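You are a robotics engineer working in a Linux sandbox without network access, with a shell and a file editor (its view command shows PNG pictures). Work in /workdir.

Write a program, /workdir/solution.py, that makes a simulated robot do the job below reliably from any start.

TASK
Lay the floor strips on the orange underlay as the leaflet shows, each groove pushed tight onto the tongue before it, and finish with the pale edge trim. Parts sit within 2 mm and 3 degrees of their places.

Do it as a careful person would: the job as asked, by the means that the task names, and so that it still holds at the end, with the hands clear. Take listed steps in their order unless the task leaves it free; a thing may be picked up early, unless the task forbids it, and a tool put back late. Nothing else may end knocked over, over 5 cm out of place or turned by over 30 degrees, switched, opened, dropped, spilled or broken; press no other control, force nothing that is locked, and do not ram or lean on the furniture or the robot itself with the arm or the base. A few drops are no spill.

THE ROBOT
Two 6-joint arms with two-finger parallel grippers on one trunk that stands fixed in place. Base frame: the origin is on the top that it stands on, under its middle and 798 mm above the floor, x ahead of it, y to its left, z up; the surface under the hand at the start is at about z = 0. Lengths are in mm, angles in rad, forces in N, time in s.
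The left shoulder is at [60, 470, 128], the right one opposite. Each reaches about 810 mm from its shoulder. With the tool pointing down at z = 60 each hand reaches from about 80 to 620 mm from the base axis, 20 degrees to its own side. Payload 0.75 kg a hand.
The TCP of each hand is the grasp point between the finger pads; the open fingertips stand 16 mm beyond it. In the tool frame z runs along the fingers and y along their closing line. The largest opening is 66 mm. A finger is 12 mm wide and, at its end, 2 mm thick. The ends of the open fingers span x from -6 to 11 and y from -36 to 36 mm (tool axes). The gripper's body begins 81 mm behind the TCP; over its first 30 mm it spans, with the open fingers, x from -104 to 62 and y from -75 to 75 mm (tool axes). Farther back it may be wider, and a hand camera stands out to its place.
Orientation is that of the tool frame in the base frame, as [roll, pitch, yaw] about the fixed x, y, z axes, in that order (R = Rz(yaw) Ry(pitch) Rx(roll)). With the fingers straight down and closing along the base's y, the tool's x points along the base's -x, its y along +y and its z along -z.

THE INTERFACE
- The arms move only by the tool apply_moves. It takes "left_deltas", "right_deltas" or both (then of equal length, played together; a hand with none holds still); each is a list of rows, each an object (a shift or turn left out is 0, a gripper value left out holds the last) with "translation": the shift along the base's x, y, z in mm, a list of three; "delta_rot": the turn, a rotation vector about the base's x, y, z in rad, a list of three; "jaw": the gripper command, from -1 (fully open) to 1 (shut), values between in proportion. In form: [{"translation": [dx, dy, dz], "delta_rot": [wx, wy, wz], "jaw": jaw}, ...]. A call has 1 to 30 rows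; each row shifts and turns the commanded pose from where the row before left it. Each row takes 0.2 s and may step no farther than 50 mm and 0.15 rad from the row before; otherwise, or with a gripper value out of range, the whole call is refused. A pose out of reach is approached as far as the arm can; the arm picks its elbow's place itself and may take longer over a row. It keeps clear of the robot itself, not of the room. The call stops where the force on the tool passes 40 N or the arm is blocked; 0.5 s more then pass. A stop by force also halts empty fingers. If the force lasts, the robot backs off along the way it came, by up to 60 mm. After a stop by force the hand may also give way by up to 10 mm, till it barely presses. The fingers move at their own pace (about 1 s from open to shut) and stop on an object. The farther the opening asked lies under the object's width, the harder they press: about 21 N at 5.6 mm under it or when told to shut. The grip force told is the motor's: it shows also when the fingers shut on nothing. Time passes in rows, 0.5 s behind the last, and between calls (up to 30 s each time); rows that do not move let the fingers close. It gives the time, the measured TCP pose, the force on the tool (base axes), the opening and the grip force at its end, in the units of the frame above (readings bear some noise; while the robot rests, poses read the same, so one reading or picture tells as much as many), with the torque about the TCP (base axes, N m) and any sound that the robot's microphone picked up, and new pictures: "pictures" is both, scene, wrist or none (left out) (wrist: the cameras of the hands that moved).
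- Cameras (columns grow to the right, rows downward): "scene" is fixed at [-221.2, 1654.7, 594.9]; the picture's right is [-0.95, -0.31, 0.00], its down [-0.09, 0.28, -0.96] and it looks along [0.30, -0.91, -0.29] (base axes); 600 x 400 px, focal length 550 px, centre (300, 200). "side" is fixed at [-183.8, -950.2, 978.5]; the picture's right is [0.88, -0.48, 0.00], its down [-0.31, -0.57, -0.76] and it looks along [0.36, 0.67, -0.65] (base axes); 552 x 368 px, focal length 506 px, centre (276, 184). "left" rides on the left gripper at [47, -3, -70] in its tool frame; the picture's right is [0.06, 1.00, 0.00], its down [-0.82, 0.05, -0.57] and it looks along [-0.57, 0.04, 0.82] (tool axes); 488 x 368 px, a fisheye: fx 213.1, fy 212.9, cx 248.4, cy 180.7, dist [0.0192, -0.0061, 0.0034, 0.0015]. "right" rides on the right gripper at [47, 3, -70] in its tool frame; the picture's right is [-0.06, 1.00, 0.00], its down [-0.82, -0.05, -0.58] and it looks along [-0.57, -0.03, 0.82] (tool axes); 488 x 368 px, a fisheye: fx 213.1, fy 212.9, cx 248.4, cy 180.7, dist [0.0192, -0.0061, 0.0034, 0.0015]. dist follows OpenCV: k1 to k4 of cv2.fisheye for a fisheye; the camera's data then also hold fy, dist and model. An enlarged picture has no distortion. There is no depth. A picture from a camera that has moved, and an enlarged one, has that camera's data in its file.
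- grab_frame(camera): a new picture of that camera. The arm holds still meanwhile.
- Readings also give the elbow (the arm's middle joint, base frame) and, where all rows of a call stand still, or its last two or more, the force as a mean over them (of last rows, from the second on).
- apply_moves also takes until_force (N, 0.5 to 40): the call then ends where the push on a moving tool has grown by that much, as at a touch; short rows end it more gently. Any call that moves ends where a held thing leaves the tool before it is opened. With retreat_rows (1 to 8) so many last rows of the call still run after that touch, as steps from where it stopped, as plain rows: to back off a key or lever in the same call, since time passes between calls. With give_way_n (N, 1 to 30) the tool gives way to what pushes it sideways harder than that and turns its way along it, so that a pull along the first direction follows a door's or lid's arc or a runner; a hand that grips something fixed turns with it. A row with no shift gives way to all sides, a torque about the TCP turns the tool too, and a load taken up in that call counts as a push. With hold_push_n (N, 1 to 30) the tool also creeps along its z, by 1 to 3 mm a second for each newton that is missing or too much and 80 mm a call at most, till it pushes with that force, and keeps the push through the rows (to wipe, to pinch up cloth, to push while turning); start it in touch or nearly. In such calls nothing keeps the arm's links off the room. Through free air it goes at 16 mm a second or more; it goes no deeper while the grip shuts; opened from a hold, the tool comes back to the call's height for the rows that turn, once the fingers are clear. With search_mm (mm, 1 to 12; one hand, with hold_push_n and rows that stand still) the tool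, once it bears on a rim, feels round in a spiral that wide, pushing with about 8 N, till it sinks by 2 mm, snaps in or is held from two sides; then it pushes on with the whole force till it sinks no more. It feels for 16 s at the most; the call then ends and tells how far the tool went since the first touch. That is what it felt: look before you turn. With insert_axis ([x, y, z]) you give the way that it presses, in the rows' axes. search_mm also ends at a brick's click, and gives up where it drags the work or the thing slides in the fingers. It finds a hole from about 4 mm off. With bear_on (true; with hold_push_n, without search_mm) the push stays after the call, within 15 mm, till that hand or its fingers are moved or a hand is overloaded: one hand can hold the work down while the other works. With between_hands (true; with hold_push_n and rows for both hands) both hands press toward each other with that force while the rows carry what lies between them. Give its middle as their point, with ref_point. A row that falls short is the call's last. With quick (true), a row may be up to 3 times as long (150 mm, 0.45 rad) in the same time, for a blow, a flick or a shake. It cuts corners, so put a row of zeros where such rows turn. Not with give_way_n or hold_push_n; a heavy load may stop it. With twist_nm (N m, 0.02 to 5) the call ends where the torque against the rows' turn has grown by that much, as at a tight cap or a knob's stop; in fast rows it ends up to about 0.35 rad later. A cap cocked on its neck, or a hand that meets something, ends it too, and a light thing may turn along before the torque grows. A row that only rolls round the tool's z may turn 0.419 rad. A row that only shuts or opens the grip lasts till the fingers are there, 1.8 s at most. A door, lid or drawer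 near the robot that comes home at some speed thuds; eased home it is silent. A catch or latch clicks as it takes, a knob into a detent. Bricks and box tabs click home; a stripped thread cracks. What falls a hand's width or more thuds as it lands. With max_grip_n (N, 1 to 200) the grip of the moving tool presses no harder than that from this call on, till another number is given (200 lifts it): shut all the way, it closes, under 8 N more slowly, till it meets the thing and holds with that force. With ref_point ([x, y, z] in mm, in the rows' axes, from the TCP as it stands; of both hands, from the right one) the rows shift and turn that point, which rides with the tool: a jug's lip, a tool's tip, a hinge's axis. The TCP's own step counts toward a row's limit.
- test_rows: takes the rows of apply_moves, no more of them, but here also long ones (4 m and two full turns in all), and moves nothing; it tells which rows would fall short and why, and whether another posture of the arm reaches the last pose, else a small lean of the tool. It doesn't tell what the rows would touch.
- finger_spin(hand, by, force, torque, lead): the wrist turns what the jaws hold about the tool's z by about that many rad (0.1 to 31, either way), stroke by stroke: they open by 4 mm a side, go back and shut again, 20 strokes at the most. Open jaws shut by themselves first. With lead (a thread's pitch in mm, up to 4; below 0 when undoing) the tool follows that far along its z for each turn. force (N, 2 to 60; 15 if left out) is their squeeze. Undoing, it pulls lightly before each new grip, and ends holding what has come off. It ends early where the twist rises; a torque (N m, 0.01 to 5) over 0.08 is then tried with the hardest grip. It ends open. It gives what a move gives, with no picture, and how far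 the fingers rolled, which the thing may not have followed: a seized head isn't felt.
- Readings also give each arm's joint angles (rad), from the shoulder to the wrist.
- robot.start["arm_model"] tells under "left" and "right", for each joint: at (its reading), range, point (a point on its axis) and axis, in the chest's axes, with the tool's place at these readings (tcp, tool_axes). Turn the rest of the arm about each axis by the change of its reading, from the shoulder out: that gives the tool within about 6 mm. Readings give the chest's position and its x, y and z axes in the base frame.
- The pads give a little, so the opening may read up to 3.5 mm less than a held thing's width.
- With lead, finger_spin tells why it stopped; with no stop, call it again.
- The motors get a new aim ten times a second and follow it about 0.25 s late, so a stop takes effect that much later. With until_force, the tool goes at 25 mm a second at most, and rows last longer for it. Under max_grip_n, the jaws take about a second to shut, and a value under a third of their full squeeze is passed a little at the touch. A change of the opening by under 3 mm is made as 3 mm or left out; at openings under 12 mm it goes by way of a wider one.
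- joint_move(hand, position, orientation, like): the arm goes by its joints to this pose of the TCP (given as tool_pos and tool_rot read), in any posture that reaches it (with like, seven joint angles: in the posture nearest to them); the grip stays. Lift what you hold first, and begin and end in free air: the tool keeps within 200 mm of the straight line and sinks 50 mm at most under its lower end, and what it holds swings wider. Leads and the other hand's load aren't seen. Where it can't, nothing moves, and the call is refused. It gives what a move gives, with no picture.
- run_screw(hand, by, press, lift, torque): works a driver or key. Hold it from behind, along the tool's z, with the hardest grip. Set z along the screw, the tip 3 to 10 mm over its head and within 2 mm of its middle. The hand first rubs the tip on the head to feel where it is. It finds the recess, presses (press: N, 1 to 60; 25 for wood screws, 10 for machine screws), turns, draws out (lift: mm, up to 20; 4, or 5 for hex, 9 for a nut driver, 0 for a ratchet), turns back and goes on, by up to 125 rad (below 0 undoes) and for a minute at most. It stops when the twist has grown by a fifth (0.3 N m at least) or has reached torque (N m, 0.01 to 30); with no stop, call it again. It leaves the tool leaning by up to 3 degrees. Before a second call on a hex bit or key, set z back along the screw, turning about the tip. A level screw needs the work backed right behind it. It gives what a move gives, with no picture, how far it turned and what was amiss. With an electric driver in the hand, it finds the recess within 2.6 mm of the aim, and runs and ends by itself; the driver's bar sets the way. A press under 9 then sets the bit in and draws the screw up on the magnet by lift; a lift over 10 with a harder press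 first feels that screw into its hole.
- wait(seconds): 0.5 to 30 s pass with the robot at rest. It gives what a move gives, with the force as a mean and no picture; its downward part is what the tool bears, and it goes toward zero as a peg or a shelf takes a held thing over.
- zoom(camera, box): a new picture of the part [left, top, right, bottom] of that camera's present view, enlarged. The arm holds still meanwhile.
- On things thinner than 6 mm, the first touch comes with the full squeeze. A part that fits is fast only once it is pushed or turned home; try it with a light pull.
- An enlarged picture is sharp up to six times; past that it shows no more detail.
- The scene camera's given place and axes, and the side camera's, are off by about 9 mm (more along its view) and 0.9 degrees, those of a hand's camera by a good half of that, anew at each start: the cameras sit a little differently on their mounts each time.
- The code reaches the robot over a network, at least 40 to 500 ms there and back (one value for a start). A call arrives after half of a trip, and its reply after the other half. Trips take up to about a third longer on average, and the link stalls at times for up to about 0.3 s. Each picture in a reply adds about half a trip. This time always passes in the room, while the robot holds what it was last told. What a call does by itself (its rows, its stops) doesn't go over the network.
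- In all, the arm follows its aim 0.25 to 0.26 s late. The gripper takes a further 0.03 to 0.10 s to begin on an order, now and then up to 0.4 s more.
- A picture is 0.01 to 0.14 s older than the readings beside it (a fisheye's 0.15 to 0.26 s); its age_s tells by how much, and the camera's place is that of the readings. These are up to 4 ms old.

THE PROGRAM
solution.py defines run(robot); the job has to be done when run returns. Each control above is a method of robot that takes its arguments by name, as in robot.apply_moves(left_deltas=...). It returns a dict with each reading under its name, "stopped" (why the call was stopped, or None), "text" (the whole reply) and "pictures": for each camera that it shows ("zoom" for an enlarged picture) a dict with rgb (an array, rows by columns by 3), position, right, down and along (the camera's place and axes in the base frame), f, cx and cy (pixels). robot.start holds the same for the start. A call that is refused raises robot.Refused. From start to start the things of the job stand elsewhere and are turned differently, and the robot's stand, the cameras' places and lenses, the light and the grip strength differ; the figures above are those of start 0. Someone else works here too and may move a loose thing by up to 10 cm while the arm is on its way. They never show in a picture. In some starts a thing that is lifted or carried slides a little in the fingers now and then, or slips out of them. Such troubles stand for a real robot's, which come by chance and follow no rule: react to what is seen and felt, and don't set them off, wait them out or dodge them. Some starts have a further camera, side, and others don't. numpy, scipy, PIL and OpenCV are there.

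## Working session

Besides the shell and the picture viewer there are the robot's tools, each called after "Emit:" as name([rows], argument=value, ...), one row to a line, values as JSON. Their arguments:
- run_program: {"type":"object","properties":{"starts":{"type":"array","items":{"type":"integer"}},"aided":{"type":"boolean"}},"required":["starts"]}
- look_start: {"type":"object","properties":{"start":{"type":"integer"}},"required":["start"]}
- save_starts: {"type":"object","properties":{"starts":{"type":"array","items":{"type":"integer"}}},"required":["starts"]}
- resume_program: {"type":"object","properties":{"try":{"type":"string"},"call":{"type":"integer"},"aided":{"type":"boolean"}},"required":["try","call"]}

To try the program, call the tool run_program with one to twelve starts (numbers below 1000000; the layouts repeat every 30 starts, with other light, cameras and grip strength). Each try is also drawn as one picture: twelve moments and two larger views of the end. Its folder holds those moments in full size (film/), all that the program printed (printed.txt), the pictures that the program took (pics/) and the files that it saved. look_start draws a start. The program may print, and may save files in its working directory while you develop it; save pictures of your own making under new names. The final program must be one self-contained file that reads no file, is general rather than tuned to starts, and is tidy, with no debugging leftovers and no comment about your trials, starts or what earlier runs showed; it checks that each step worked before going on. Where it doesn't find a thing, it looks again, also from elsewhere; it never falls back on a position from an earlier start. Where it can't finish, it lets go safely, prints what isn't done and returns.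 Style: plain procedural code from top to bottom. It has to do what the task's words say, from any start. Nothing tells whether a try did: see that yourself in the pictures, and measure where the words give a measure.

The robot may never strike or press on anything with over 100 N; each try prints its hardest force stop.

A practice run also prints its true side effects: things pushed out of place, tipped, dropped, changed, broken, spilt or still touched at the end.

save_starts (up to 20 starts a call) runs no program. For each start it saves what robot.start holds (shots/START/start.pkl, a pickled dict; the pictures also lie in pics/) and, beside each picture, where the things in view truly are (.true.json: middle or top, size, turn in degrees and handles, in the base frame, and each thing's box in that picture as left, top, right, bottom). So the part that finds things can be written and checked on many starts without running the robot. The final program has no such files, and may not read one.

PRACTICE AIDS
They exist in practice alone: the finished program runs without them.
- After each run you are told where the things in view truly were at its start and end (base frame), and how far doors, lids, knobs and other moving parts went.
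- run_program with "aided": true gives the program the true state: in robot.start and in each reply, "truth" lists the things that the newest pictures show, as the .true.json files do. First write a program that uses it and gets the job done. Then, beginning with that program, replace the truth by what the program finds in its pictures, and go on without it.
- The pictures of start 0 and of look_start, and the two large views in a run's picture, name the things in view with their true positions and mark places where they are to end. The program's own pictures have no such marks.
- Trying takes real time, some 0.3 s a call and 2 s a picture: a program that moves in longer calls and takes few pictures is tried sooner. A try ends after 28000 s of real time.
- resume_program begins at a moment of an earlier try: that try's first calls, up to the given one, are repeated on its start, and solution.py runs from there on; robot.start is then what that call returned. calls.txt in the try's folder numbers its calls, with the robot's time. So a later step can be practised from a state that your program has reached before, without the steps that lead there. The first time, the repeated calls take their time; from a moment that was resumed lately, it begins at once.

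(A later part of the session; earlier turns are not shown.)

```bash
cd /workdir; cat src/d_bay.py src/e_part.py
```

```text
# ---------------------------------------------------------------- the bay

ORANGE, BRIGHT = (1.2, -1.5, 0.0), (0.58, 0.58, 0.58)


def bay_sites(view, bay, front):
    """The edges of the bay that a view can show while the underlay is bare up to y = front, and the colour that falls off at each."""
    eye = carry(np.linalg.inv(bay), view["camera"][:3, 3])
    front = front - 4 - THICK * max(eye[1] - front, 0) / max(eye[2] - THICK, 20)
    inner, outer = edge((-135, -BAY_Y, 0), (135, -BAY_Y, 0), (0, -1, 0), 10), []
    for column in range(-2, 3):
        x = column * SLOT_PITCH
        for near, far in SLOTS[column % 2]:
            for side in (-1, 1):
                inner += edge((x + side * SLOT_HALF, near + 5, 0), (x + side * SLOT_HALF, far - 5, 0), (-side, 0, 0), 14)
            inner += edge((x - 1, near, 0), (x + 1, near, 0), (0, 1, 0), 2) + edge((x - 1, far, 0), (x + 1, far, 0), (0, -1, 0), 2)
    for side in (-1, 1):
        z = RAIL_Z if side * eye[0] > RAIL_X else 0
        inner += edge((side * RAIL_X, -128, z), (side * RAIL_X, 80, z), (side, 0, 0), 10)
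        if side * eye[0] < BAY_X:
            outer += edge((side * BAY_X, -128, RAIL_Z), (side * BAY_X, 90, RAIL_Z), (side, 0, 0), 10)
    if eye[1] < BAY_Y:
        outer += edge((-150, BAY_Y, WALL_Z), (150, BAY_Y, WALL_Z), (0, 1, 0), 10)
    inner = [site for site in inner if site[1] < front]
    return np.array(inner + outer), np.array([ORANGE] * len(inner) + [BRIGHT] * len(outer))


def fit_bay(view, bay, front, reaches, freedom):
    """Moves the bay from a guess till its edges lie on those of a view; freedom is how far each of its six ways may be off.

    Gives the pose, the share of the edges in view that were found, and their number.
    """
    sites, falling = bay_sites(view, bay, front)
    pose, each, stiffness = bay, np.arange(len(sites)), 1 / np.square(freedom)
    for reach in reaches:
        step, colours, usable, slopes = look_across(view, pose, sites, reach, 41)
        strength = -np.einsum("nmc,nc->nm", np.gradient(colours, axis=1), falling) / (colours.mean((1, 2))[:, None] + 12) / step
        peaks, seen = crests(strength, usable), usable[:, 18:23].all(1)
        best = np.clip((peaks * np.exp(-np.linspace(-1.2, 1.2, 41) ** 2)).argmax(1), 1, 39)
        before, top, after = (strength[each, best + k] for k in (-1, 0, 1))
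        offset = (best - 20 + np.clip(0.5 * (before - after) / np.minimum(before - 2 * top + after, -1e-9), -0.5, 0.5)) * step[:, 0]
        trust = np.clip(peaks[each, best] / 0.03 - 0.3, 0, 1) * seen
        room = np.maximum(0.3 * reach * np.linalg.norm(slopes[:, :3], axis=1), 0.5)
        change = np.zeros(6)
        for _ in range(4):
            weight = trust / (1 + ((slopes @ change - offset) / room) ** 2) ** 2 / room ** 2
            change = np.linalg.solve(slopes.T @ (slopes * weight[:, None]) + np.diag(stiffness),
                                     slopes.T @ (weight * offset) - stiffness * difference(bay, pose))
        pose = pose @ nudge(change)
    found = ((trust > 0.2) & (np.abs(slopes @ change - offset) < 1.5 * room)).sum()
    return pose, found / max(seen.sum(), 30), found


def ground_grid(middle, half, z, step):
    """The points of a level square; its rows run along y and its columns along x."""
    x, y = np.meshgrid(*(np.arange(-half, half + step / 2, step) + m for m in middle[:2]))
    return np.stack([x, y, np.full(x.shape, float(z))], -1)


def orangeness(view, points):
    """How orange the view is at the points, and which of them it shows."""
    pixels = project(view, points)
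    red, green, _ = np.moveaxis(sample(view["image"], pixels), -1, 0) + 8
    return (red - green) / (red + green), sample(view["clear"], pixels) > 0


def is_orange(points, front):
    """Which points of the bay's frame lie on bare underlay."""
    x, y = points[..., 0], points[..., 1]
    bare = (np.abs(x) < RAIL_X) & (y > -BAY_Y) & (y < front)
    for column in range(-2, 3):
        for near, far in SLOTS[column % 2]:
            bare &= (np.abs(x - column * SLOT_PITCH) > SLOT_HALF) | (y < near) | (y > far)
    return bare


def detail(values, known, step):
    """Keeps the changes over about a centimetre in a map with gaps."""
    known = known.astype(np.float32)
    fine, coarse = (cv2.GaussianBlur(values.astype(np.float32) * known, (0, 0), size / step)
                    / (cv2.GaussianBlur(known, (0, 0), size / step) + 1e-3) for size in (3.0, 16.0))
    return (fine - coarse) * known


def bay_likeness(view, bay, front):
    """How well the orange in a view agrees with the bare underlay of a bay at this pose, from -1 to 1; near 0 if little of it shows."""
    grid = ground_grid((0, 0), BAY_X, 0, 2.0)[12:-12]
    (orange, known), bare = orangeness(view, carry(bay, grid)), is_orange(grid, front)
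    seen, expected = detail(orange, known, 2.0), detail(bare, known, 2.0)
    return (seen * expected).sum() / (np.linalg.norm(seen) * np.linalg.norm(expected) + 1e-9) * min((bare & known).sum() / 1400, 1)


def search_bay(view, middle, front):
    """Finds the bay anywhere in a view by the pattern of its bare underlay.  Gives what fit_bay gives."""
    step, half = 3.0, 180.0
    grid = ground_grid(middle, 360.0, UNDERLAY_Z, step)
    seen = detail(*orangeness(view, grid), step)
    guesses = []
    for angle in np.arange(0, 2 * np.pi, np.radians(4)):
        points = carry(turn(z=-angle), ground_grid((0, 0), half, 0, step))
        known = (np.abs(points[..., 0]) < BAY_X) & (np.abs(points[..., 1]) < BAY_Y + 12)
        score = cv2.matchTemplate(seen, detail(is_orange(points, front), known, step), cv2.TM_CCORR)
        for row, column in np.argwhere(score == ndimage.maximum_filter(score, 9)):
            guesses.append((score[row, column], shift(*grid[row + int(half / step), column + int(half / step)]) @ turn(z=angle)))
    tried = []
    for _, guess in sorted(guesses, key=lambda entry: -entry[0])[:150]:
        if len(tried) < 12 and all(np.linalg.norm(difference(other, guess) * [1, 1, 1, 100, 100, 100]) > 18 for other in tried):
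            tried.append(guess)
    best = best_bay(view, tried, front)[0]
    return best_bay(view, [best @ way @ shift(y=y) for way in (np.eye(4), shift(y=front - BAY_Y) @ turn(z=np.pi))
                           for y in (0, -10, 10, -22, 22)], front)


def best_bay(view, guesses, front):
    """Fits the bay from each rough guess and keeps the likeliest fit."""
    fits = [fit_bay(view, guess, front, (12, 9, 6, 4, 3, 2), (25, 25, 15, 0.08, 0.08, 0.1)) for guess in guesses]
    return max(fits, key=lambda result: bay_likeness(view, result[0], front) * result[2] ** 0.25)


def calibrate(arms, sightings, touches, bay):
    """Finds the joint offsets and camera mounts with which all sightings show the bay at one place; gives that place.

    Touches are a hand with the joint angles at which its fingertips met the underlay.
    """
    corners = box((-100, 100), (-100, 100), (0,))
    spread = np.tile(np.r_[[0.03] * 6, [3.5] * 3, [0.008] * 3], 2)

    def misses(values):
        place = level(bay, UNDERLAY_Z) @ nudge([*values[24:26], 0, 0, 0, values[26]])
        errors = dict(zip(HANDS, (values[:24] * spread).reshape(2, 12)))
        seen = [forward(view["hand"], view["q"] + errors[view["hand"]][:6]) @ nudge(errors[view["hand"]][6:]) @ view["mount"]
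                @ np.linalg.inv(view["camera"]) @ pose for view, pose in sightings]
        tips = [carry(forward(hand, q + errors[hand][:6]), (0, 0, FINGER_TIP))[2] - UNDERLAY_Z for hand, q in touches]
        return np.r_[np.ravel([carry(pose, corners) - carry(place, corners) for pose in seen]), np.repeat(tips, 3), values[:24]]

    values = least_squares(misses, np.zeros(27), loss="soft_l1", f_scale=1.5, ftol=1e-4, x_scale="jac").x
    for hand, errors in zip(HANDS, (values[:24] * spread).reshape(2, 12)):
        arms[hand]["offsets"], arms[hand]["mount_error"] = errors[:6], nudge(errors[6:])
    return level(bay, UNDERLAY_Z) @ nudge([*values[24:26], 0, 0, 0, values[26]])


# ---------------------------------------------------------------- the parts

LYING = (3, 3, 5, 0.025, 0.04, 0.03)    # how far the pose of a part may be off a rough sighting
LEANING = (3, 3, 5, 0.08, 0.06, 0.03)   # if the part may lean
KNOWN = (2, 2.5, 2.5, 0.02, 0.02, 0.025)    # and off a close sighting


def part_box(kind, margin=0.0):
    half = LENGTH[kind] / 2 + margin
    return box((-half, half), (-WIDTH[kind] / 2 - TONGUE[kind] - margin, WIDTH[kind] / 2 + margin), (-THICK, 0))


def part_sites(view, kind, pose):
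    """The edges of a part that a view can tell apart, and for each site the side of the top face that it is on, or -1."""
    eye = carry(np.linalg.inv(pose), view["camera"][:3, 3])
    half = np.array([LENGTH[kind], WIDTH[kind], 0]) / 2
    sites, sides = [], []
    for side, outward in enumerate(np.array([(1, 0, 0), (-1, 0, 0), (0, 1, 0), (0, -1, 0)], float)):
        along = np.abs(outward[[1, 0, 2]]) * (half - 3)
        slant = (eye @ outward - half @ np.abs(outward)) / max(eye[2], 20)
        tongue = [(TONGUE[kind], 5.3), (TONGUE[kind], 10)] if outward[1] < 0 and TONGUE[kind] else []
        shown = -np.inf
        for out, down in [(0, 0), *tongue, (0, THICK)]:
            if out + down * slant > shown + 2:
                shown, middle = out + down * slant, outward * (half + out) - (0, 0, down)
                sites += edge(middle - along, middle + along, outward, 5 if outward[0] else 8)
                sides += [-1 if down else side] * (len(sites) - len(sides))
    return np.array(sites), np.array(sides)


def fit_part(view, kind, guess, freedom):
    """Finds a part near a guess with a crowd of poses that gathers where the most edges are met.

    Freedom is how far each of its six ways is likely to be off.  Gives a part with its pose, the merit of that pose
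    beside others, a score from 0 to 1 for how well the view shows its whole outline, the points of that outline
    that lie on edges, and whether they are enough to pin the part down.
    """
    chance, pose = np.random.default_rng(0), guess
    for spread, blurs in ((freedom, np.geomspace(1.6, 0.6, 10)), (np.minimum(freedom, (1.5, 1, 1, 0.03, 0.02, 0.015)), np.geomspace(0.7, 0.4, 6))):
        sites, sides = part_sites(view, kind, pose)
        reach, each, offset = 2.5 * max(spread[:2]) + 4, np.arange(len(sites)), difference(guess, pose)
        step, colours, usable, slopes = look_across(view, pose, sites, reach, 101)
        changes = tinted(np.gradient(colours, axis=1) / (colours.mean(1, keepdims=True) + 12))
        worth = crests(np.linalg.norm(changes, axis=2) / step - 0.015, usable)
        worth /= worth + 0.03
        crowd = chance.standard_t(4, (3000, 6)) * spread
        for blur in 50 * blurs / reach:
            near = np.max([np.roll(worth, k, 1) * np.exp(-0.5 * (k / blur) ** 2) for k in range(-int(3 * blur), int(3 * blur) + 1)], 0)
            near = np.where(usable, near, 0.25)
            near[:, [0, -1]] = 0
            met = near[each, np.clip(crowd @ (slopes / step).T + 50.5, 0, 100).astype(int)]
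            merit = (met - 0.25).sum(1) - 1.5 * np.log1p(np.square((crowd + offset) / freedom) / 2).sum(1)
            best = np.argsort(-merit)[:150]
            scatter = chance.multivariate_normal(np.zeros(6), np.cov(crowd[best].T), 1200) * chance.choice([0.15, 0.4, 1], (1200, 1))
            crowd = np.r_[crowd[best], np.repeat(crowd[best], 8, 0) + scatter]
        pose = pose @ nudge(crowd[0])
    seen = [usable[:, 48:53].all(1) & (sides == side) for side in range(4)]
    shares = np.array([met[best[0], side].mean() if side.sum() >= 3 else 0.4 for side in seen])
    return {"kind": kind, "pose": pose, "merit": merit[best[0]], "score": (shares.min() + shares.mean()) / 2,
            "outline": carry(pose, sites[(sides >= 0) & (met[best[0]] > 0.5), :3]),
            "pinned": bool(shares[2:].min() > 0.45 and shares[:2].max() >= 0.4),
            "sided": False, "flipped": False, "fallen": False, "fumbles": 0}


def fit_either_way(view, kind, guess, freedom):
    """Fits a part with its groove on either side; the likelier one comes first."""
    return sorted((fit_part(view, kind, guess @ turn(z=way), freedom) for way in (0, np.pi)), key=lambda part: -part["merit"])


def ridges(plan, known):
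    """How plainly a map shows an edge that runs along its rows near each point, from 0 to 1."""
    fall = cv2.blur(np.gradient(plan, axis=0), (7, 1))
    strength = np.sqrt(cv2.transform(fall * fall, np.ones((1, 3))))
    worth = np.maximum(strength - 0.03, 0) * (strength == cv2.dilate(strength, np.ones((3, 1))))
    worth /= worth + 0.03
    return np.where(known, np.maximum(cv2.dilate(worth, np.ones((3, 1))), 0.8 * cv2.dilate(worth, np.ones((5, 1)))), np.float32(0.5))


def outlines(view, middle, half, z):
    """Looks for plain, warm-coloured rectangles of the parts' sizes about the height z.  Gives them as parts, the plainest first."""
    step = 1.6
    grid = ground_grid((0, 0), half, 0, step)
    pixels, centre = project(view, grid + (*middle[:2], z)), [(len(grid) - 1) / 2] * 2
    whole = np.dstack([tinted(np.log(sample(view["image"], pixels) + 12)), cv2.erode(sample(view["clear"], pixels), np.ones((3, 3)))])
    found = []
    for angle in range(0, 180, 3):
        turned = cv2.warpAffine(whole, cv2.getRotationMatrix2D(centre, angle, 1), grid.shape[:2])
        plan, known = turned[..., :3], turned[..., 3] > 0.99
        lengthwise, crosswise = ridges(plan, known), ridges(plan.swapaxes(0, 1), known.T).T
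        plain = np.where(known, plan[..., 0] - plan[..., 2] > 0.2, np.float32(0.6)) - (lengthwise + crosswise) / 2
        for kind in LENGTH:
            x, y = round(LENGTH[kind] / 2 / step), round(WIDTH[kind] / 2 / step)
            sides, ends = cv2.blur(lengthwise, (2 * x - 5, 1)), cv2.blur(crosswise, (1, 2 * y - 5))
            four = [np.roll(sides, y, 0), np.roll(sides, -y, 0), np.roll(ends, x, 1), np.roll(ends, -x, 1)]
            split = cv2.dilate(cv2.blur(crosswise * known, (1, 2 * y - 7)), np.ones((1, 2 * x - 13)))
            score = (np.min(four, 0) + np.mean(four, 0)) / 2 + cv2.blur(plain, (2 * x - 9, 2 * y - 9)) - 1 - 0.4 * split
            for row, column in np.argwhere((score > 0.22) & (score == cv2.dilate(score, np.ones((9, 9))))):
                pose = shift(*middle[:2], z) @ turn(z=np.radians(angle)) @ shift(*grid[row, column])
                found.append({"kind": kind, "pose": pose, "score": float(score[row, column])})
    found = [part for kind in LENGTH for part in best_apart([part for part in found if part["kind"] == kind])]
    return sorted(found, key=lambda part: -part["score"])[:40]


def overlap(part, other):
    """Whether two parts would lie partly over the same ground."""
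    core = np.linspace((10 - LENGTH[part["kind"]] / 2, 0, 0), (LENGTH[part["kind"]] / 2 - 10, 0, 0), 12)
    x, y, _ = np.abs(carry(np.linalg.inv(other["pose"]) @ part["pose"], core)).T
    return ((x < LENGTH[other["kind"]] / 2) & (y < WIDTH[other["kind"]] / 2 + 6)).any()


def best_apart(parts):
    """Of parts that overlap, keeps the one with the best score."""
    kept = []
    for part in sorted(parts, key=lambda part: -part["score"]):
        if not any(overlap(part, other) for other in kept):
            kept.append(part)
    return kept


def hue(view, part):
    """How much redder than green, and how much greener than blue, the upper face of a part looks."""
    pixels = project(view, carry(part["pose"], ground_grid((0, 0), 9, 0, 3) * (LENGTH[part["kind"]] / 30, 1, 1)))
    shown = sample(view["clear"], pixels) > 0
    return -np.diff(np.median(np.log(sample(view["image"], pixels)[shown] + 12), axis=0)) if shown.any() else np.zeros(2)


def is_wood(arm, colour):
    """Whether a hue is that of wood, rather than of the underlay, red paint or grey board."""
    return colour[1] > max(0.35 * colour[0], 0.18) and colour[0] < arm["wood"][0] + 0.15


def is_pale(arm, colour):
    """Whether a hue is that of the trim or of a strip's bare underside, rather than of a strip's top."""
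    return colour[0] < arm["wood"][0] - 0.06 and np.arctan2(*colour) < np.arctan2(*arm["wood"]) - 0.18


def is_steep(part):
    return part["pose"][2, 2] < 0.72


def flank_shade(view, pose, side):
    """How much darker the middle of a flank of the trim is than its foot; the groove makes it so.  None if it isn't in view."""
    x, z = np.meshgrid(np.arange(-30, 30.0), np.arange(4, -19, -0.5))
    pixels = project(view, carry(pose, np.stack([x, np.full(x.shape, side * WIDTH["trim"] / 2), z], -1)))
    shown = sample(view["clear"], pixels).all(0)
    if shown.sum() < 15:
        return None
    shade = np.median(np.log(sample(view["image"], pixels).mean(2) + 12)[:, shown], 1)
    top = np.diff(shade[:17]).argmin() + 1
    return shade[top + 22:top + 27].mean() - shade[top + 12:top + 19].mean()


def seam_width(view, pose, x):
    """The width of the dark line, over 20 mm about x, along the x axis of a pose.  None if it isn't in view."""
    along, across = np.meshgrid(np.arange(x - 10, x + 10, 0.5), np.arange(-9, 9, 0.25))
    pixels = project(view, carry(pose, np.stack([along, across, 0 * along], -1)))
    if not sample(view["clear"], pixels).all():
        return None
    shade = sample(view["picture"]["rgb"].astype(np.float32), pixels).mean((1, 2)) + 5
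    return 0.25 * np.convolve(1 - shade / ndimage.grey_closing(shade, 25), np.ones(17)).max()


# ---------------------------------------------------------------- parts that have tumbled

MAP_HALF, MAP_STEP = 270.0, 1.35


def cells(points, middle):
    """Where points lie in a map of the ground round middle, as column + row * 1j."""
    x, y = np.moveaxis(np.clip(points[..., :2] - middle + MAP_HALF, 0, 2 * MAP_HALF) / MAP_STEP + 0.5, -1, 0)
    return x + 1j * y


def edge_maps(view, middle, fixed):
    """Maps of the edges in a view, cast onto the ground, in three degrees of blur and for 16 directions.

    Edges that pass through the fixed points count less.
    """
    pixels = project(view, ground_grid(middle, MAP_HALF, 0, MAP_STEP))
    down, across = np.gradient(tinted(np.log(sample(view["image"], pixels) + 12)), axis=(0, 1))
    tensor = ndimage.gaussian_filter(((across + 1j * down) ** 2).sum(2), 1)
    strength = np.sqrt(np.abs(tensor))
    worth = np.maximum(strength - 0.02, 0) * (strength > 1.1 * ndimage.gaussian_filter(strength, 1.5))
    known = cv2.erode(sample(view["clear"], pixels), np.ones((5, 5)))
    new = np.isinf(cKDTree(project(view, fixed)).query(pixels, distance_upper_bound=2.0)[0])
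    worth = worth / (worth + 0.025) * known * np.where(new, 1, 0.35)
    ways = [np.float32(worth * np.exp(-5 - 5 * np.cos(np.angle(tensor) - angle))) for angle in np.arange(16) * np.pi / 8]
    near = [[cv2.GaussianBlur(cv2.dilate(way, np.ones((size, size))), (0, 0), size / 2.5) for way in ways] for size in (5, 3, 2)]
    return np.array([[(way - 0.12 - 0.6 * cv2.GaussianBlur(way, (0, 0), 9)) * known for way in blurred] for blurred in near])


def height_map(obstacles, middle):
    """How high the board and the obstacles on it stand, with the rims of the obstacles left out."""
    heights = np.full(ground_grid(middle, MAP_HALF, 0, MAP_STEP).shape[:2], BOARD_Z, np.float32)
    for top in sorted((carry(pose, corners[1::2]) for pose, corners in obstacles), key=lambda top: top[:, 2].min()):
        spots = cells(top, middle)
        cv2.fillConvexPoly(heights, cv2.convexHull(np.c_[spots.real, spots.imag].astype(np.int32)), top[:, 2].min())
    return cv2.erode(heights, np.ones((7, 7)))


def sunk(heights, middle, half, centres, axes):
    """How deep each of many boxes reaches under a map of heights."""
    points = centres[:, None] + (box((-1, 0, 1), (-1, 0, 1), (-1, 1)) * half) @ axes.swapaxes(1, 2)
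    spots = cells(points, middle)
    return (heights[spots.imag.astype(int), spots.real.astype(int)] - points[..., 2]).max(1)


def support(eye, maps, middle, half, centres, axes):
    """How well the edges that each of many boxes shows to an eye are met in its maps."""
    corners = centres[:, None] + (CORNERS * half) @ axes.swapaxes(1, 2)
    shown = ((eye - centres)[:, None] @ axes * CORNERS[EDGES].mean(1) > half + 12).any(2)
    spots = cells(eye + (corners - eye) * eye[2] / (eye[2] - corners[..., 2:]), middle).astype(np.complex64)
    start, run = spots[:, EDGES[:, 0]], spots[:, EDGES[:, 1]] - spots[:, EDGES[:, 0]]
    way = np.rint(np.angle(run) * 16 / np.pi).astype(int) % 16
    met = [maps[way, spot.imag.astype(int), spot.real.astype(int)] for spot in (start + share * run for share in (0.08, 0.29, 0.5, 0.71, 0.92))]
    return (np.mean(met, 0) * np.sqrt(np.abs(run)) * shown).sum(1)


def tumbled_parts(views, kind, middle, spread, obstacles, fixed):
    """Finds parts that lie in any way on the obstacles round a point, with boxes that climb toward the edges in several views.

    Gives them with their upper face as the top, the plainest first.
    """
    chance, count = np.random.default_rng(len(views)), 200000
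    half, heights = np.array([LENGTH[kind], WIDTH[kind], THICK]) / 2, height_map(obstacles, middle)
    seen = [(view["camera"][:3, 3], edge_maps(view, middle, fixed)) for view in views]

    def merits(blur):
        met = np.mean([support(eye, maps[blur], middle, half, centres, axes) for eye, maps in seen], 0)
        depth = sunk(heights, middle, half, centres, axes)
        return met - np.maximum(depth - 3, 0) - np.clip(0.15 * (-depth - 4), 0, 3)

    angles = np.c_[chance.standard_t(2, (count, 2)) * (0.4, 12 / half[0]), chance.uniform(0, np.pi, count)]
    centres, axes = np.c_[chance.normal(middle, spread, (count, 2)), np.zeros(count)], Rotation.from_euler("xyz", angles).as_matrix()
    centres[:, 2] = sunk(heights, middle, half, centres, axes) + 3 * chance.standard_t(2, count).clip(-1, 8)
    merit = merits(0)
    for stage, count in enumerate(np.geomspace(4000, 100, 24).astype(int)):
        order = np.argsort(-merit)[:3 * count]
        kinds = np.c_[centres[order] / 5, 3 * np.abs(axes[order, 2, 1:])].round()
        best = np.repeat(order[np.sort(np.unique(kinds, axis=0, return_index=True)[1])[:count]], 12)
        steps = chance.standard_t(3, (len(best), 6)) * (5, 2, 4, 0.15, 5 / half[0], 2 / half[0]) * chance.choice([0.15, 0.4, 1], (len(best), 1))
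        steps[::12] = 0
        centres = centres[best] + np.einsum("nij,nj->ni", axes[best], steps[:, :3])
        axes = axes[best] @ Rotation.from_rotvec(steps[:, 3:]).as_matrix()
        merit = merits(stage // 8)
        best = merit.reshape(-1, 12).argmax(1) + np.arange(0, len(best), 12)
        centres, axes, merit = centres[best], axes[best], merit[best]
    poses = [shift(*centre) @ turn(*Rotation.from_matrix(way).as_rotvec()) for centre, way in zip(centres, axes)]
    return best_apart([{"kind": kind, "pose": pose @ turn(x=np.pi * (pose[2, 2] < 0)) @ shift(z=THICK / 2), "score": score / 20}
                       for pose, score in zip(poses, merit)])
```

```bash
cd /workdir; ls runs | tail -30; cat dev/build.sh; cat dev/hook_log.py; cat dev/hook_stress.py; grep -n -A14 "  drag" runs/027_start338/out.txt | head -120
```

```text
024_start233
024_start240
024_start242
024_start247
024_start251
024_start263
025_start205
025_start207
025_start233
025_start251
025_start300
025_start311
025_start314
025_start316
025_start319
025_start323
025_start325
025_start327
026_start330
026_start332
026_start334
026_start338
026_start341
026_start343
027_start330
027_start334
027_start338
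027_start341
027_start346
027_start349
#!/bin/bash
cd /workdir; cat src/[a-h]_*.py "$@" > solution.py; python3 -m py_compile solution.py && wc -l solution.py; rm -rf __pycache__


# ======================= development only
import pickle, time, traceback
OUT = open('out.txt', 'w'); LOG = []; DEV = {'stack': []}
np.set_printoptions(precision=1, suppress=True, linewidth=200)
def say(*a): print('t%.0f' % DEV['job']['reply']['t'] if 'job' in DEV else '', *a, file=OUT, flush=True)
def six(d): return np.array(d) * [1, 1, 1, 57.3, 57.3, 57.3]
def short(x):
    if isinstance(x, np.ndarray) and x.shape == (4, 4): return '[%.1f %.1f %.1f y%.0f]' % (*x[:3, 3], np.degrees(heading(x)))
    if isinstance(x, dict): return '{%s %s%s}' % (x.get('kind', ''), short(x['pose']) if 'pose' in x else '', ' s%.2f' % x['score'] if 'score' in x else '')
    if isinstance(x, (tuple, list)): return '(' + ' '.join(short(y) for y in x[:4]) + ')'
    if isinstance(x, float): return '%.2f' % x
    return str(x)
def pack(view):
    v = {k: x for k, x in view.items() if k not in ('image', 'clear')}
    v['picture'] = dict(view['picture'], rgb=cv2.imencode('.png', view['picture']['rgb'])[1]); v['clear'] = cv2.imencode('.png', view['clear'])[1]
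    return v
def record(tag, view, **kw):
    job = DEV['job']
    LOG.append(dict(tag=tag, view=pack(view), t=job['reply']['t'], bay=job['bay'], laid=len(job['laid']), truth=DEV.get('truth'), call=DEV['calls'], fits=[],
                    loose=[dict(p) for p in job['loose']], stack=list(DEV['stack']), **kw))
    with open('log.pk', 'ab') as f:
        if len(LOG) > 1: pickle.dump(LOG.pop(0), f)
    DEV['n'] = DEV.get('n', -1) + 1
def trace(name):
    f = globals()[name]
    def g(*a, **k):
        DEV['job'] = a[0]; DEV['stack'].append(name); args = [short(x) for x in a[1:]]; t0 = time.process_time()
        r = f(*a, **k); DEV['stack'].pop()
        say(' ' * len(DEV['stack']) + name, *args, '->', short(r), '#%d v%d cpu%.0f' % (DEV['calls'], DEV.get('n', -1), time.process_time() - t0)); return r
    globals()[name] = g
for name in TRACED if 'TRACED' in globals() else 'find_bay measure_bay survey examine plan pick hover rest insert bring look_back push widest_gap tighten touch_underlay push_home lay seam_gap tongue_side groove_side trace_tumbled drag plan_drag turn_over is_upside_down'.split():
    if name in globals(): trace(name)
_look, _enlarge, _move, _play, _fit_part, _follow_bay, _survey, _run = look, enlarge, move, play, fit_part, follow_bay, survey, run
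def look(job, hand):
    v = _look(job, hand); record(DEV['stack'][-1] if DEV['stack'] else '', v, hand=hand); return v
def enlarge(job, view, points):
    v = _enlarge(job, view, points); record('zoom', v, hand=v['hand']); return v
def play(job, hand, rows):
    ok = _play(job, hand, rows)
    if not ok: say('   STOP', job['reply']['stopped'], [l for l in job['reply']['text'].split('\n') if 'reach' in l], short(tool(job, hand)), 'op', opening(job, hand))
    return ok
def move(job, hand, goal, step=35.0, touching=False, width=None):
    ok = _move(job, hand, goal, step, touching, width)
    if DEV['stack'] and DEV['stack'][-1] in ('pick', 'insert', 'push', 'touch_underlay', 'rest', 'drag') and goal[2, 3] < 110 or 'turn_over' in DEV['stack']:
        e = (tool(job, hand) - goal)[:3, 3]
        if DEV['stack'][-1] != 'pick': e = e @ job['bay'][:3, :3]
        say('      .', hand[0], 'T' if touching else 'f', goal[:3, 3], 'err', e, six(difference(goal, tool(job, hand)))[3:], 'F', np.array(job['reply'][hand + '_wrist_force']) @ job['bay'][:3, :3], 'op', opening(job, hand))
    return ok
def fit_part(view, kind, pose, *a, **k):
    r = _fit_part(view, kind, pose, *a, **k)
    if DEV['stack'] and DEV['stack'][-1] in ('pick', 'turn_over', 'hover', 'look_back', 'seam_gap', 'tongue_side', 'groove_side'):
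        say('      . fit', six(difference(pose, r['pose'])), 's%.2f m%.1f' % (r['score'], r['merit']), r['pinned']); LOG[-1]['fits'].append(dict(r, guess=pose))
    return r
def follow_bay(job, view, place):
    b = job['bay']; r = _follow_bay(job, view, place); say('      . bay', six(difference(b, job['bay']))[[0, 1, 5]], r); return r
def survey(job, hand):
    _survey(job, hand); say('   loose', *['%s%.2f(%d,%d,%d)' % (p['kind'][0], p['score'], *p['pose'][:3, 3]) for p in job['loose']])
class Spy:
    def __init__(self, robot): self.robot = robot; self.start = robot.start; self.Refused = robot.Refused; DEV['calls'] = 0
    def __getattr__(self, name):
        def call(**k):
            r = getattr(self.robot, name)(**k); DEV['calls'] += 1
            if r.get('truth') is not None and name == 'grab_frame': DEV['truth'] = r['truth']
            if r.get('sound') or 'thud' in r.get('text', ''): say('   SOUND', r.get('sound'), [l for l in r['text'].split('\n') if 'thud' in l])
            return r
        return call
def run(robot):
    try: _run(Spy(robot))
    except Exception: say(traceback.format_exc()); print(traceback.format_exc()[-600:])
    say('END cpu', time.process_time())
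    with open('log.pk', 'ab') as f:
        for e in LOG: pickle.dump(e, f)
def true_near(part):
    T = [t for t in DEV.get('truth') or [] if part['kind'] in t['name']]
    t = min(T, key=lambda t: np.linalg.norm(part['pose'][:2, 3] - t['centre'][:2]), default=None)
    return '%s y%d tilt %d' % (t['centre'], t['yaw'] - 90, t['tilt']) if t else ''
_trace_tumbled, _tumbled_parts, _examine = trace_tumbled, tumbled_parts, examine
def tumbled_parts(*a):
    r = _tumbled_parts(*a); say('   tumbled', *['%.2f(%d,%d,%d t%d)' % (p['score'], *carry(p['pose'], (0, 0, -7.5)), np.degrees(np.arccos(p['pose'][2, 2]))) for p in r[:4]]); LOG[-1]['fits'] = [dict(p, merit=p['score']) for p in r[:1]]; return r
def examine(job, part):
    fell = part['fallen']; r = _examine(job, part)
    if fell or not r or part['flipped'] or part['pose'][2, 2] < .99:
        say('   FOUND' if r else '   LOST', carry(part['pose'], (0, 0, -7.5)), 'tilt %d' % np.degrees(np.arccos(min(part['pose'][2, 2], 1))), 'flipped' * part['flipped'], 'awk %.0f' % min(awkwardness(job, part), 999), '| true', true_near(part))
    return r


def edge_spot(job, rng):
    u, w = rng.uniform(-1, 1), rng.normal(0, 14); front = places()[len(job['laid'])]['front']
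    x, y = [(150 * u, 150 + w), (150 * u, 150 + w), (150 * u, -142 + w), (165 + w, 130 * u), (-165 + w, 130 * u), (130 * u, front + w), (130 * u, front - 30 + w)][rng.integers(7)]
    return job['bay'] @ shift(x, y) @ turn(z=rng.integers(4) * np.pi / 2 + rng.normal(0, .25))
_bring = bring
def bring(job, hand, part, place, grip, spot):
    rng = DEV.setdefault('rng', np.random.default_rng(int(job['bay'][0, 3] * 1000)))
    n, kind = len(job['laid']), part['kind']
    if n in DEV.setdefault('done', set()) or rng.random() > P_EVENT: return _bring(job, hand, part, place, grip, spot)
    DEV['done'].add(n)
    if abs(carry(grip, (0, 0, FINGER_TIP))[0]) > 8 and rng.random() < P_FLIP:
        say('EVENT flip'); part['flipped'] = True
        r = _bring(job, hand, part, place, grip, None)
        if kind == 'trim': job['trim_axis'] = -job['trim_axis']
        return r
    for _ in range(2000):
        tilt = [(0, 0), (rng.uniform(.9, 1.3), 0), (-rng.uniform(.9, 1.3), 0), (0, rng.uniform(.8, 1.2)), (0, -rng.uniform(.8, 1.2))][rng.integers(5 if kind == 'short' else 3)]
        flat = edge_spot(job, rng); goal = flat @ turn(*tilt) @ grip; goal[2, 3] = 108 if any(tilt) else CLEAR_Z
        above = raised(flat @ grip, 115); above[:2, 3] = goal[:2, 3]
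        if all(reachable(hand, p) for p in [above] + path(hand, above, goal, 30)) and reachable(hand, goal) and crowding(carry(goal, hand_points(66)), bodies(job)) < 1 and 160 < flat[0, 3] < 520: break
    say('EVENT drop', kind, np.round(tilt, 1), difference(job['bay'], flat)[:2])
    travel(job, hand, above); move(job, hand, goal); set_jaws(job, hand, 66); move(job, hand, shift(z=25) @ above)
    part.update(pose=level(flat, 40), sided=False, fallen=True)
    if kind == 'trim': job['trim_axis'] = flat[:3, 0]
    return False
P_EVENT, P_FLIP = 0.75, 0.5
85:t205  drag {long [464.6 -108.3 26.2 y84] s1.00} -> None #115 v29 cpu0
86-t211       . bay [-0.  -0.  -0.1] True
87-t224    tumbled 0.65(466,-108,17 t1) 0.39(615,-171,25 t29) 0.19(514,-120,16 t6) 0.17(652,-161,25 t5)
88-t224   trace_tumbled {long [484.6 -133.1 26.2 y84] s1.00} True -> True #126 v34 cpu6
89-t232       . fit [ 0.   0.1  0.1 -0.5 -0.1 -0. ] s0.75 m34.4 True
90-t232       . fit [ 0.  -0.  -0.2  0.9  0.3 -0.1] s0.76 m32.4 True
91-t232       . fit [ 0.3  0.3  0.1 -0.3  0.1  0. ] s0.50 m19.6 True
92-t232       . fit [ 0.2 -0.3 -0.2  0.1  0.4  0.4] s0.49 m19.1 True
93-t232   tongue_side { } {long [465.7 -109.1 25.1 y84] s1.00} -> False #129 v36 cpu0
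94-t235       . fit [-0.1  0.1  0.1 -0.2  0.1  0. ] s0.59 m30.2 True
95-t235       . fit [ 0.2  0.1 -0.5  0.5  0.6 -0. ] s0.65 m25.8 True
96-t235       . fit [ 0.1  0.2  0.2 -1.1 -0.1 -0.2] s0.49 m17.9 True
97-t235       . fit [ 0.   0.  -0.8  0.4  0.2  0. ] s0.48 m12.4 True
98-t235   tongue_side { } {long [465.7 -108.9 24.7 y84] s1.00} -> True #132 v38 cpu0
99-t235   is_upside_down { } {long [465.4 -108.8 25.1 y84] s1.00} -> False #132 v38 cpu0
--
128:t267  drag {long [465.4 -108.8 25.1 y84] s1.00} -> None #157 v38 cpu0
129-t273       . bay [ 0.  -0.2 -0. ] True
130-t286    tumbled 0.75(467,-110,19 t1) 0.38(614,-171,26 t29) 0.19(382,-91,40 t4) 0.18(428,-95,42 t9)
131-t286   trace_tumbled {long [485.1 -133.5 25.1 y84] s1.00} True -> True #168 v43 cpu5
132-t294       . fit [-0.  -0.1 -0.   0.7  0.  -0.1] s0.72 m32.8 True
133-t294       . fit [ 0.1  0.2 -0.7  0.7  0.6 -0.1] s0.75 m33.0 True
134-t294       . fit [ 0.  -1.1  5.1 -0.1  0.8  0.4] s0.49 m17.8 True
135-t294       . fit [-0.2  0.4  0.1 -0.4  0.1  0.3] s0.50 m19.6 True
136-t294   tongue_side { } {long [467.1 -110.7 24.5 y84] s1.00} -> False #171 v45 cpu0
137-t296       . fit [-0.1 -0.  -0.2 -0.2 -0.4  0.1] s0.58 m30.9 False
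138-t296       . fit [-0.1  0.  -0.8  1.  -0.1  0. ] s0.58 m29.6 False
139-t296       . fit [ 0.   0.1 -2.   0.4  0.  -0.1] s0.50 m19.0 True
140-t296       . fit [-0.1 -0.  -0.3  0.1  0.1 -0.1] s0.50 m21.0 True
141-t296   tongue_side { } {long [466.8 -110.6 25.4 y-96] s1.00} -> False #174 v47 cpu0
142-t300       . fit [ 0.1  0.1  0.  -0.  -0.  -0.1] s0.75 m34.8 True
--
176:t332  drag {long [466.7 -110.4 25.4 y84] s1.00} -> None #202 v49 cpu0
177-t338       . bay [-0.   0.5 -0.1] True
178-t351    tumbled 0.73(468,-111,22 t6) 0.37(638,-159,34 t9) 0.24(613,-61,29 t30) 0.21(514,-121,24 t5)
179-t351   trace_tumbled {long [486.4 -134.2 25.4 y84] s1.00} True -> True #213 v54 cpu5
180-t359       . fit [-0.2  0.   0.  -0.1 -0.5  0. ] s0.74 m34.5 True
181-t359       . fit [ 0.2 -0.1  0.7 -0.   0.8 -0.1] s0.73 m32.1 True
182-t359       . fit [ 0.1  0.2 -0.5 -0.7 -0.2  0.2] s0.50 m19.6 True
183-t359       . fit [-0.2 -0.1 -2.1  0.7  0.1  0.2] s0.50 m17.6 True
184-t359   tongue_side { } {long [468.3 -111.3 25.6 y84] s1.00} -> False #216 v56 cpu0
185-t362       . fit [-0.  -0.1 -0.7 -0.2  0.5 -0.2] s0.61 m31.0 True
186-t362       . fit [-0.1  0.2 -0.2  0.2  0.2 -0.1] s0.60 m26.1 True
187-t362       . fit [-0.1 -0.3 -0.6 -0.7  0.2 -0.1] s0.49 m18.2 True
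188-t362       . fit [ 0.3 -0.1 -0.6 -0.4  0.6  0.3] s0.50 m18.0 True
189-t362   tongue_side { } {long [467.8 -111.2 26.6 y84] s1.00} -> False #219 v58 cpu0
190-t364       . fit [-0.2 -0.   0.   0.6  0.1  0.1] s0.76 m36.0 True
--
234:t402  drag {long [467.8 -111.5 25.3 y84] s1.00} -> None #253 v64 cpu0
235-t408       . bay [ 0.1 -0.4  0.1] True
236-t421    tumbled 0.88(468,-112,21 t5) 0.39(634,-158,36 t13) 0.24(588,-165,47 t47) 0.20(514,-134,20 t5)
237-t421   trace_tumbled {long [488.5 -135.3 25.3 y84] s1.00} True -> True #264 v69 cpu6
238-t429       . fit [ 0.2  0.  -0.3 -0.8  0.1 -0.1] s0.76 m35.9 True
239-t429       . fit [-0.3 -0.   0.1 -0.7  0.1 -0.1] s0.76 m30.3 True
240-t429       . fit [-0.3  0.3 -0.3 -0.6 -0.9  0.2] s0.50 m19.0 True
241-t429       . fit [-0.2 -0.2 -1.   0.2  0.3  0.3] s0.50 m18.7 True
242-t429   tongue_side { } {long [468.9 -112.0 25.6 y84] s1.00} -> False #267 v71 cpu0
243-t440       . fit [-0.1 -0.   0.  -0.2 -0.1 -0. ] s0.76 m35.4 True
244-t440       . fit [-0.1  0.2 -0.3  0.1  0.2 -0.3] s0.76 m31.0 True
245-t440       . fit [-0.   0.2 -0.3 -0.5 -0.7  0.2] s0.50 m20.0 True
246-t440       . fit [ 0.3 -0.3  0.1 -0.6  0.4  0.3] s0.50 m18.4 True
247-t440   tongue_side { } {long [468.5 -112.0 25.0 y84] s1.00} -> False #274 v75 cpu0
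248-t443       . fit [-0.1 -0.1  0.4  0.6 -0.3 -0.1] s0.65 m31.6 True
--
363:t562  drag {long [468.5 -111.7 24.5 y84] s1.00} -> None #356 v92 cpu0
364-t568       . bay [-0.6  0.8 -0.2] True
365-t581    tumbled 0.92(469,-112,19 t5) 0.38(613,-169,27 t27) 0.25(644,-201,47 t41) 0.16(517,-119,17 t4)
366-t581   trace_tumbled {long [490.4 -136.4 24.5 y84] s1.00} True -> True #367 v97 cpu6
367-t589       . fit [-0.1 -0.   0.2 -0.  -0.1 -0. ] s0.76 m35.3 True
368-t589       . fit [ 0.1  0.1 -0.3 -0.   0.3 -0. ] s0.76 m31.0 True
369-t589       . fit [ 0.1  0.4 -0.6 -0.5 -0.2  0.3] s0.50 m19.8 True
370-t589       . fit [ 0.2 -0.5  0.6 -0.8  0.4  0.4] s0.49 m15.9 True
371-t589   tongue_side { } {long [468.9 -111.6 25.1 y84] s1.00} -> True #370 v99 cpu0
372-t589   is_upside_down { } {long [468.6 -111.7 24.8 y84] s1.00} -> False #370 v99 cpu0
373-t589  examine {long [490.4 -136.4 24.5 y84] s1.00} -> True #370 v99 cpu6
374-t589    FOUND [ 468.6 -111.7   17.3] tilt 0  awk 15 | true [464.0, -114.0, 17.0] y85 tilt 0
375-t589   plan_drag {long [468.6 -111.7 24.8 y84] s1.00} -> (right [468.6 -111.7 40.8 y-96] [ 19.  -23.2   0. ]) #370 v99 cpu0
376-t593       . r f [ 468.6 -111.7   98. ] err [3.3 3.7 5.7] [ 1.  -0.9  0.2] F [4.7 4.2 0.1] op 0.0
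377-t595       . r f [ 468.6 -111.7   62.8] err [3.1 3.1 0.7] [ 0.4 -0.4 -0.4] F [0.7 1.2 2.3] op 0.0
--
401:t621  drag {long [468.6 -111.7 24.8 y84] s1.00} -> None #395 v99 cpu0
402-t627       . bay [-0.1 -0.2 -0. ] True
403-t640    tumbled 0.91(470,-112,18 t0) 0.37(607,-168,37 t26) 0.22(426,-95,36 t15) 0.20(633,-201,38 t13)
404-t640   trace_tumbled {long [489.7 -135.2 24.8 y84] s1.00} True -> True #406 v104 cpu6
405-t649       . fit [-0.1 -0.  -0.1 -0.1 -0.2 -0. ] s0.76 m35.3 True
406-t649       . fit [ 0.3 -0.  -0.5  0.4  0.5 -0.1] s0.76 m32.0 True
407-t649       . fit [ 0.   0.2 -0.5 -0.6 -0.2  0.1] s0.50 m20.2 True
408-t649       . fit [ 0.2 -0.2  0.1  0.1  0.2  0.2] s0.51 m20.1 True
409-t649   tongue_side { } {long [469.7 -112.6 25.1 y84] s1.00} -> False #409 v106 cpu0
410-t652       . fit [-0.  -0.   0.4  0.5  0.5 -0.1] s0.65 m31.2 True
411-t652       . fit [-0.1 -0.1  1.8 -0.3 -0.3 -0.4] s0.63 m25.4 True
412-t652       . fit [-0.1  0.1 -0.1  0.1  0.1 -0.1] s0.50 m20.0 True
413-t652       . fit [ 0.  -0.2  0.2 -3.  -0.   0.4] s0.48 m13.4 True
414-t652   tongue_side { } {long [469.6 -112.6 24.4 y84] s1.00} -> True #412 v108 cpu0
415-t652   is_upside_down { } {long [469.6 -112.7 24.7 y84] s1.00} -> False #412 v108 cpu0
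--
443:t684  drag {long [469.6 -112.7 24.7 y84] s1.00} -> None #436 v108 cpu0
444-t689       . bay [-0.1 -0.1  0.1] True
445-t702    tumbled 1.00(471,-113,19 t5) 0.39(616,-169,24 t27) 0.25(427,-93,36 t13)
446-t702   trace_tumbled {long [490.2 -135.4 24.7 y84] s1.00} True -> True #447 v113 cpu7
447-t711       . fit [ 0.2  0.1 -0.1 -0.8  0.  -0.1] s0.76 m35.5 True
448-t711       . fit [ 0.1 -0.1 -0.5  0.2  0.5 -0.1] s0.78 m34.9 True
449-t711       . fit [ 0.2  0.2 -0.5 -0.5 -0.3  0.1] s0.50 m20.0 True
450-t711       . fit [ 0.4 -0.2  0.1 -0.4 -0.1  0. ] s0.50 m18.6 True
451-t711   tongue_side { } {long [470.5 -112.9 25.3 y84] s1.00} -> False #450 v115 cpu0
452-t714       . fit [ 0.1  0.  -0.   0.1  0.1  0.2] s0.59 m30.5 True
453-t714       . fit [-0.1 -0.1  0.1 -0.5 -0.3  0.3] s0.61 m26.0 True
454-t714       . fit [ 0.1  0.  -0.4 -0.5  0.  -0.1] s0.50 m19.7 True
455-t714       . fit [-0.3  0.1 -0.6  0.1  0.1 -0.4] s0.50 m10.2 True
456-t714   tongue_side { } {long [470.2 -112.7 25.0 y84] s1.00} -> True #453 v117 cpu0
457-t714   is_upside_down { } {long [470.2 -112.5 24.6 y84] s1.00} -> False #453 v117 cpu0
--
487:t749  drag {long [470.2 -112.5 24.6 y84] s1.00} -> None #479 v117 cpu0
488-t754       . bay [ 0.2  0.  -0. ] True
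489-t768    tumbled 0.93(471,-112,21 t7) 0.33(606,-168,39 t30) 0.25(642,-155,28 t11)
490-t768   trace_tumbled {long [491.6 -136.5 24.6 y84] s1.00} True -> True #490 v122 cpu7
491-t776       . fit [ 0.1  0.  -0.1 -0.5 -0.4 -0.1] s0.76 m35.4 True
492-t776       . fit [-0.  -0.1 -0.1 -0.3  0.7  0.1] s0.74 m32.9 True
493-t776       . fit [ 0.3  0.2 -0.4 -0.6 -0.3  0. ] s0.50 m18.6 True
494-t776       . fit [-0.3  0.   0.1 -4.4  0.3 -0. ] s0.49 m14.9 True
```

```bash
cd /workdir; sed -n 374,402p runs/027_start338/out.txt | cut -c1-170; cat dev/ed.py; ls runs/027_start338
```

```text
t589    FOUND [ 468.6 -111.7   17.3] tilt 0  awk 15 | true [464.0, -114.0, 17.0] y85 tilt 0
t589   plan_drag {long [468.6 -111.7 24.8 y84] s1.00} -> (right [468.6 -111.7 40.8 y-96] [ 19.  -23.2   0. ]) #370 v99 cpu0
t593       . r f [ 468.6 -111.7   98. ] err [3.3 3.7 5.7] [ 1.  -0.9  0.2] F [4.7 4.2 0.1] op 0.0
t595       . r f [ 468.6 -111.7   62.8] err [3.1 3.1 0.7] [ 0.4 -0.4 -0.4] F [0.7 1.2 2.3] op 0.0
t596       . r T [ 468.6 -111.7   50.8] err [2.9 2.8 1.2] [ 0.4 -0.4 -0.3] F [1.9 2.5 1.4] op 0.0
t597       . r T [ 468.6 -111.7   48.8] err [2.6 2.6 0.3] [ 0.2 -0.2 -0.3] F [-3.  -3.   0.6] op 0.0
t598       . r T [ 468.6 -111.7   46.8] err [3.1 3.  2. ] [ 0.3 -0.3 -0.2] F [ 0.4 -0.9  2.1] op 0.0
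t600       . r T [ 468.6 -111.7   44.8] err [3.3 3.  2.6] [ 0.4 -0.4 -0.2] F [1.6 2.4 2. ] op 0.0
t601       . r T [ 468.6 -111.7   42.8] err [3.1 2.9 2.1] [ 0.4 -0.4 -0.3] F [0.3 1.9 1.8] op 0.0
t602       . r T [ 468.6 -111.7   40.8] err [3.  2.5 2.1] [ 0.3 -0.4 -0.3] F [1.7 1.9 2.5] op 0.0
t603       . r T [ 468.6 -111.7   38.8] err [2.9 2.7 2.1] [ 0.3 -0.4 -0.2] F [1.5 1.2 3.1] op 0.0
t604       . r T [ 468.6 -111.7   36.8] err [2.9 2.7 4. ] [ 0.3 -0.4 -0.2] F [-2.7 -2.7  8.1] op 0.0
t605       . r T [ 471.1 -114.8   36.8] err [0.1 5.6 3.8] [ 0.3 -0.5 -0.3] F [0.6 4.9 2.8] op 0.0
t607       . r T [ 472.4 -116.3   36.8] err [3.5 3.2 4. ] [ 0.4 -0.6  0.1] F [4.  3.8 0.2] op 0.0
t608       . r T [ 473.7 -117.9   36.8] err [3.7 4.2 4. ] [ 0.6 -0.8  0.1] F [3.2 3.3 0.8] op 0.0
t609       . r T [ 474.9 -119.4   36.8] err [3.3 4.7 4.1] [ 0.6 -0.8  0.1] F [3.8 4.7 1.3] op 0.0
t610       . r T [ 476.2 -120.9   36.8] err [4.5 3.6 4. ] [ 0.6 -0.8  0.2] F [3.7 4.8 1.3] op 0.0
t611       . r T [ 477.5 -122.5   36.8] err [3.5 4.6 4. ] [ 0.6 -0.9  0.1] F [ 1.4  1.5 -0.1] op 0.0
t612       . r T [ 478.7 -124.    36.8] err [4.1 3.7 3.9] [ 0.6 -0.9  0.2] F [ 2.5  3.9 -0.2] op 0.0
t613       . r T [ 480.  -125.6   36.8] err [3.8 4.3 4.1] [ 0.6 -0.9  0.1] F [1.5 2.5 0.5] op 0.0
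t615       . r T [ 481.3 -127.1   36.8] err [3.6 4.5 4. ] [ 0.7 -0.9  0.1] F [ 0.6  2.4 -0.4] op 0.0
t616       . r T [ 482.5 -128.7   36.8] err [4.  4.  4.1] [ 0.7 -0.9  0.1] F [3.8 4.8 0.2] op 0.0
t617       . r T [ 483.8 -130.2   36.8] err [3.8 4.3 4. ] [ 0.7 -0.9  0.1] F [1.6 2.2 0. ] op 0.0
t618       . r T [ 485.1 -131.8   36.8] err [4.5 4.  4.2] [ 0.8 -1.   0.2] F [4.  3.5 1.3] op 0.0
t619       . r T [ 486.4 -133.3   36.8] err [3.2 5.4 4. ] [ 0.8 -1.  -0. ] F [5.2 6.7 3.6] op 0.0
t620       . r T [ 487.6 -134.9   36.8] err [3.2 3.4 5. ] [ 0.4 -0.7 -0.1] F [-4.5 -5.1 -1.9] op 0.0
t621       . r T [ 488.9 -136.4   36.8] err [3.6 4.  6.1] [ 0.5 -0.7 -0.1] F [-4.3 -5.4 -2. ] op 0.0
t621  drag {long [468.6 -111.7 24.8 y84] s1.00} -> None #395 v99 cpu0
t627       . bay [-0.1 -0.2 -0. ] True
import re
def sub(f,a,b):
    f='/workdir/src/'+f; s=open(f).read(); assert s.count(a)==1,(f,a,s.count(a)); open(f,'w').write(s.replace(a,b))
def redef(f,name,text):
    """replace a whole top-level function (text='' deletes it)"""
    f='/workdir/src/'+f; s=open(f).read()
    m=re.search(r'^def %s\(.*?(?=^\S|\Z)'%name,s,re.S|re.M); assert m,name
    open(f,'w').write(s[:m.start()]+(text.strip('\n')+'\n\n\n' if text else '')+s[m.end():])
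calls.txt
film
film.png
log.pk
out.txt
pics
printed.txt
solution.py
```

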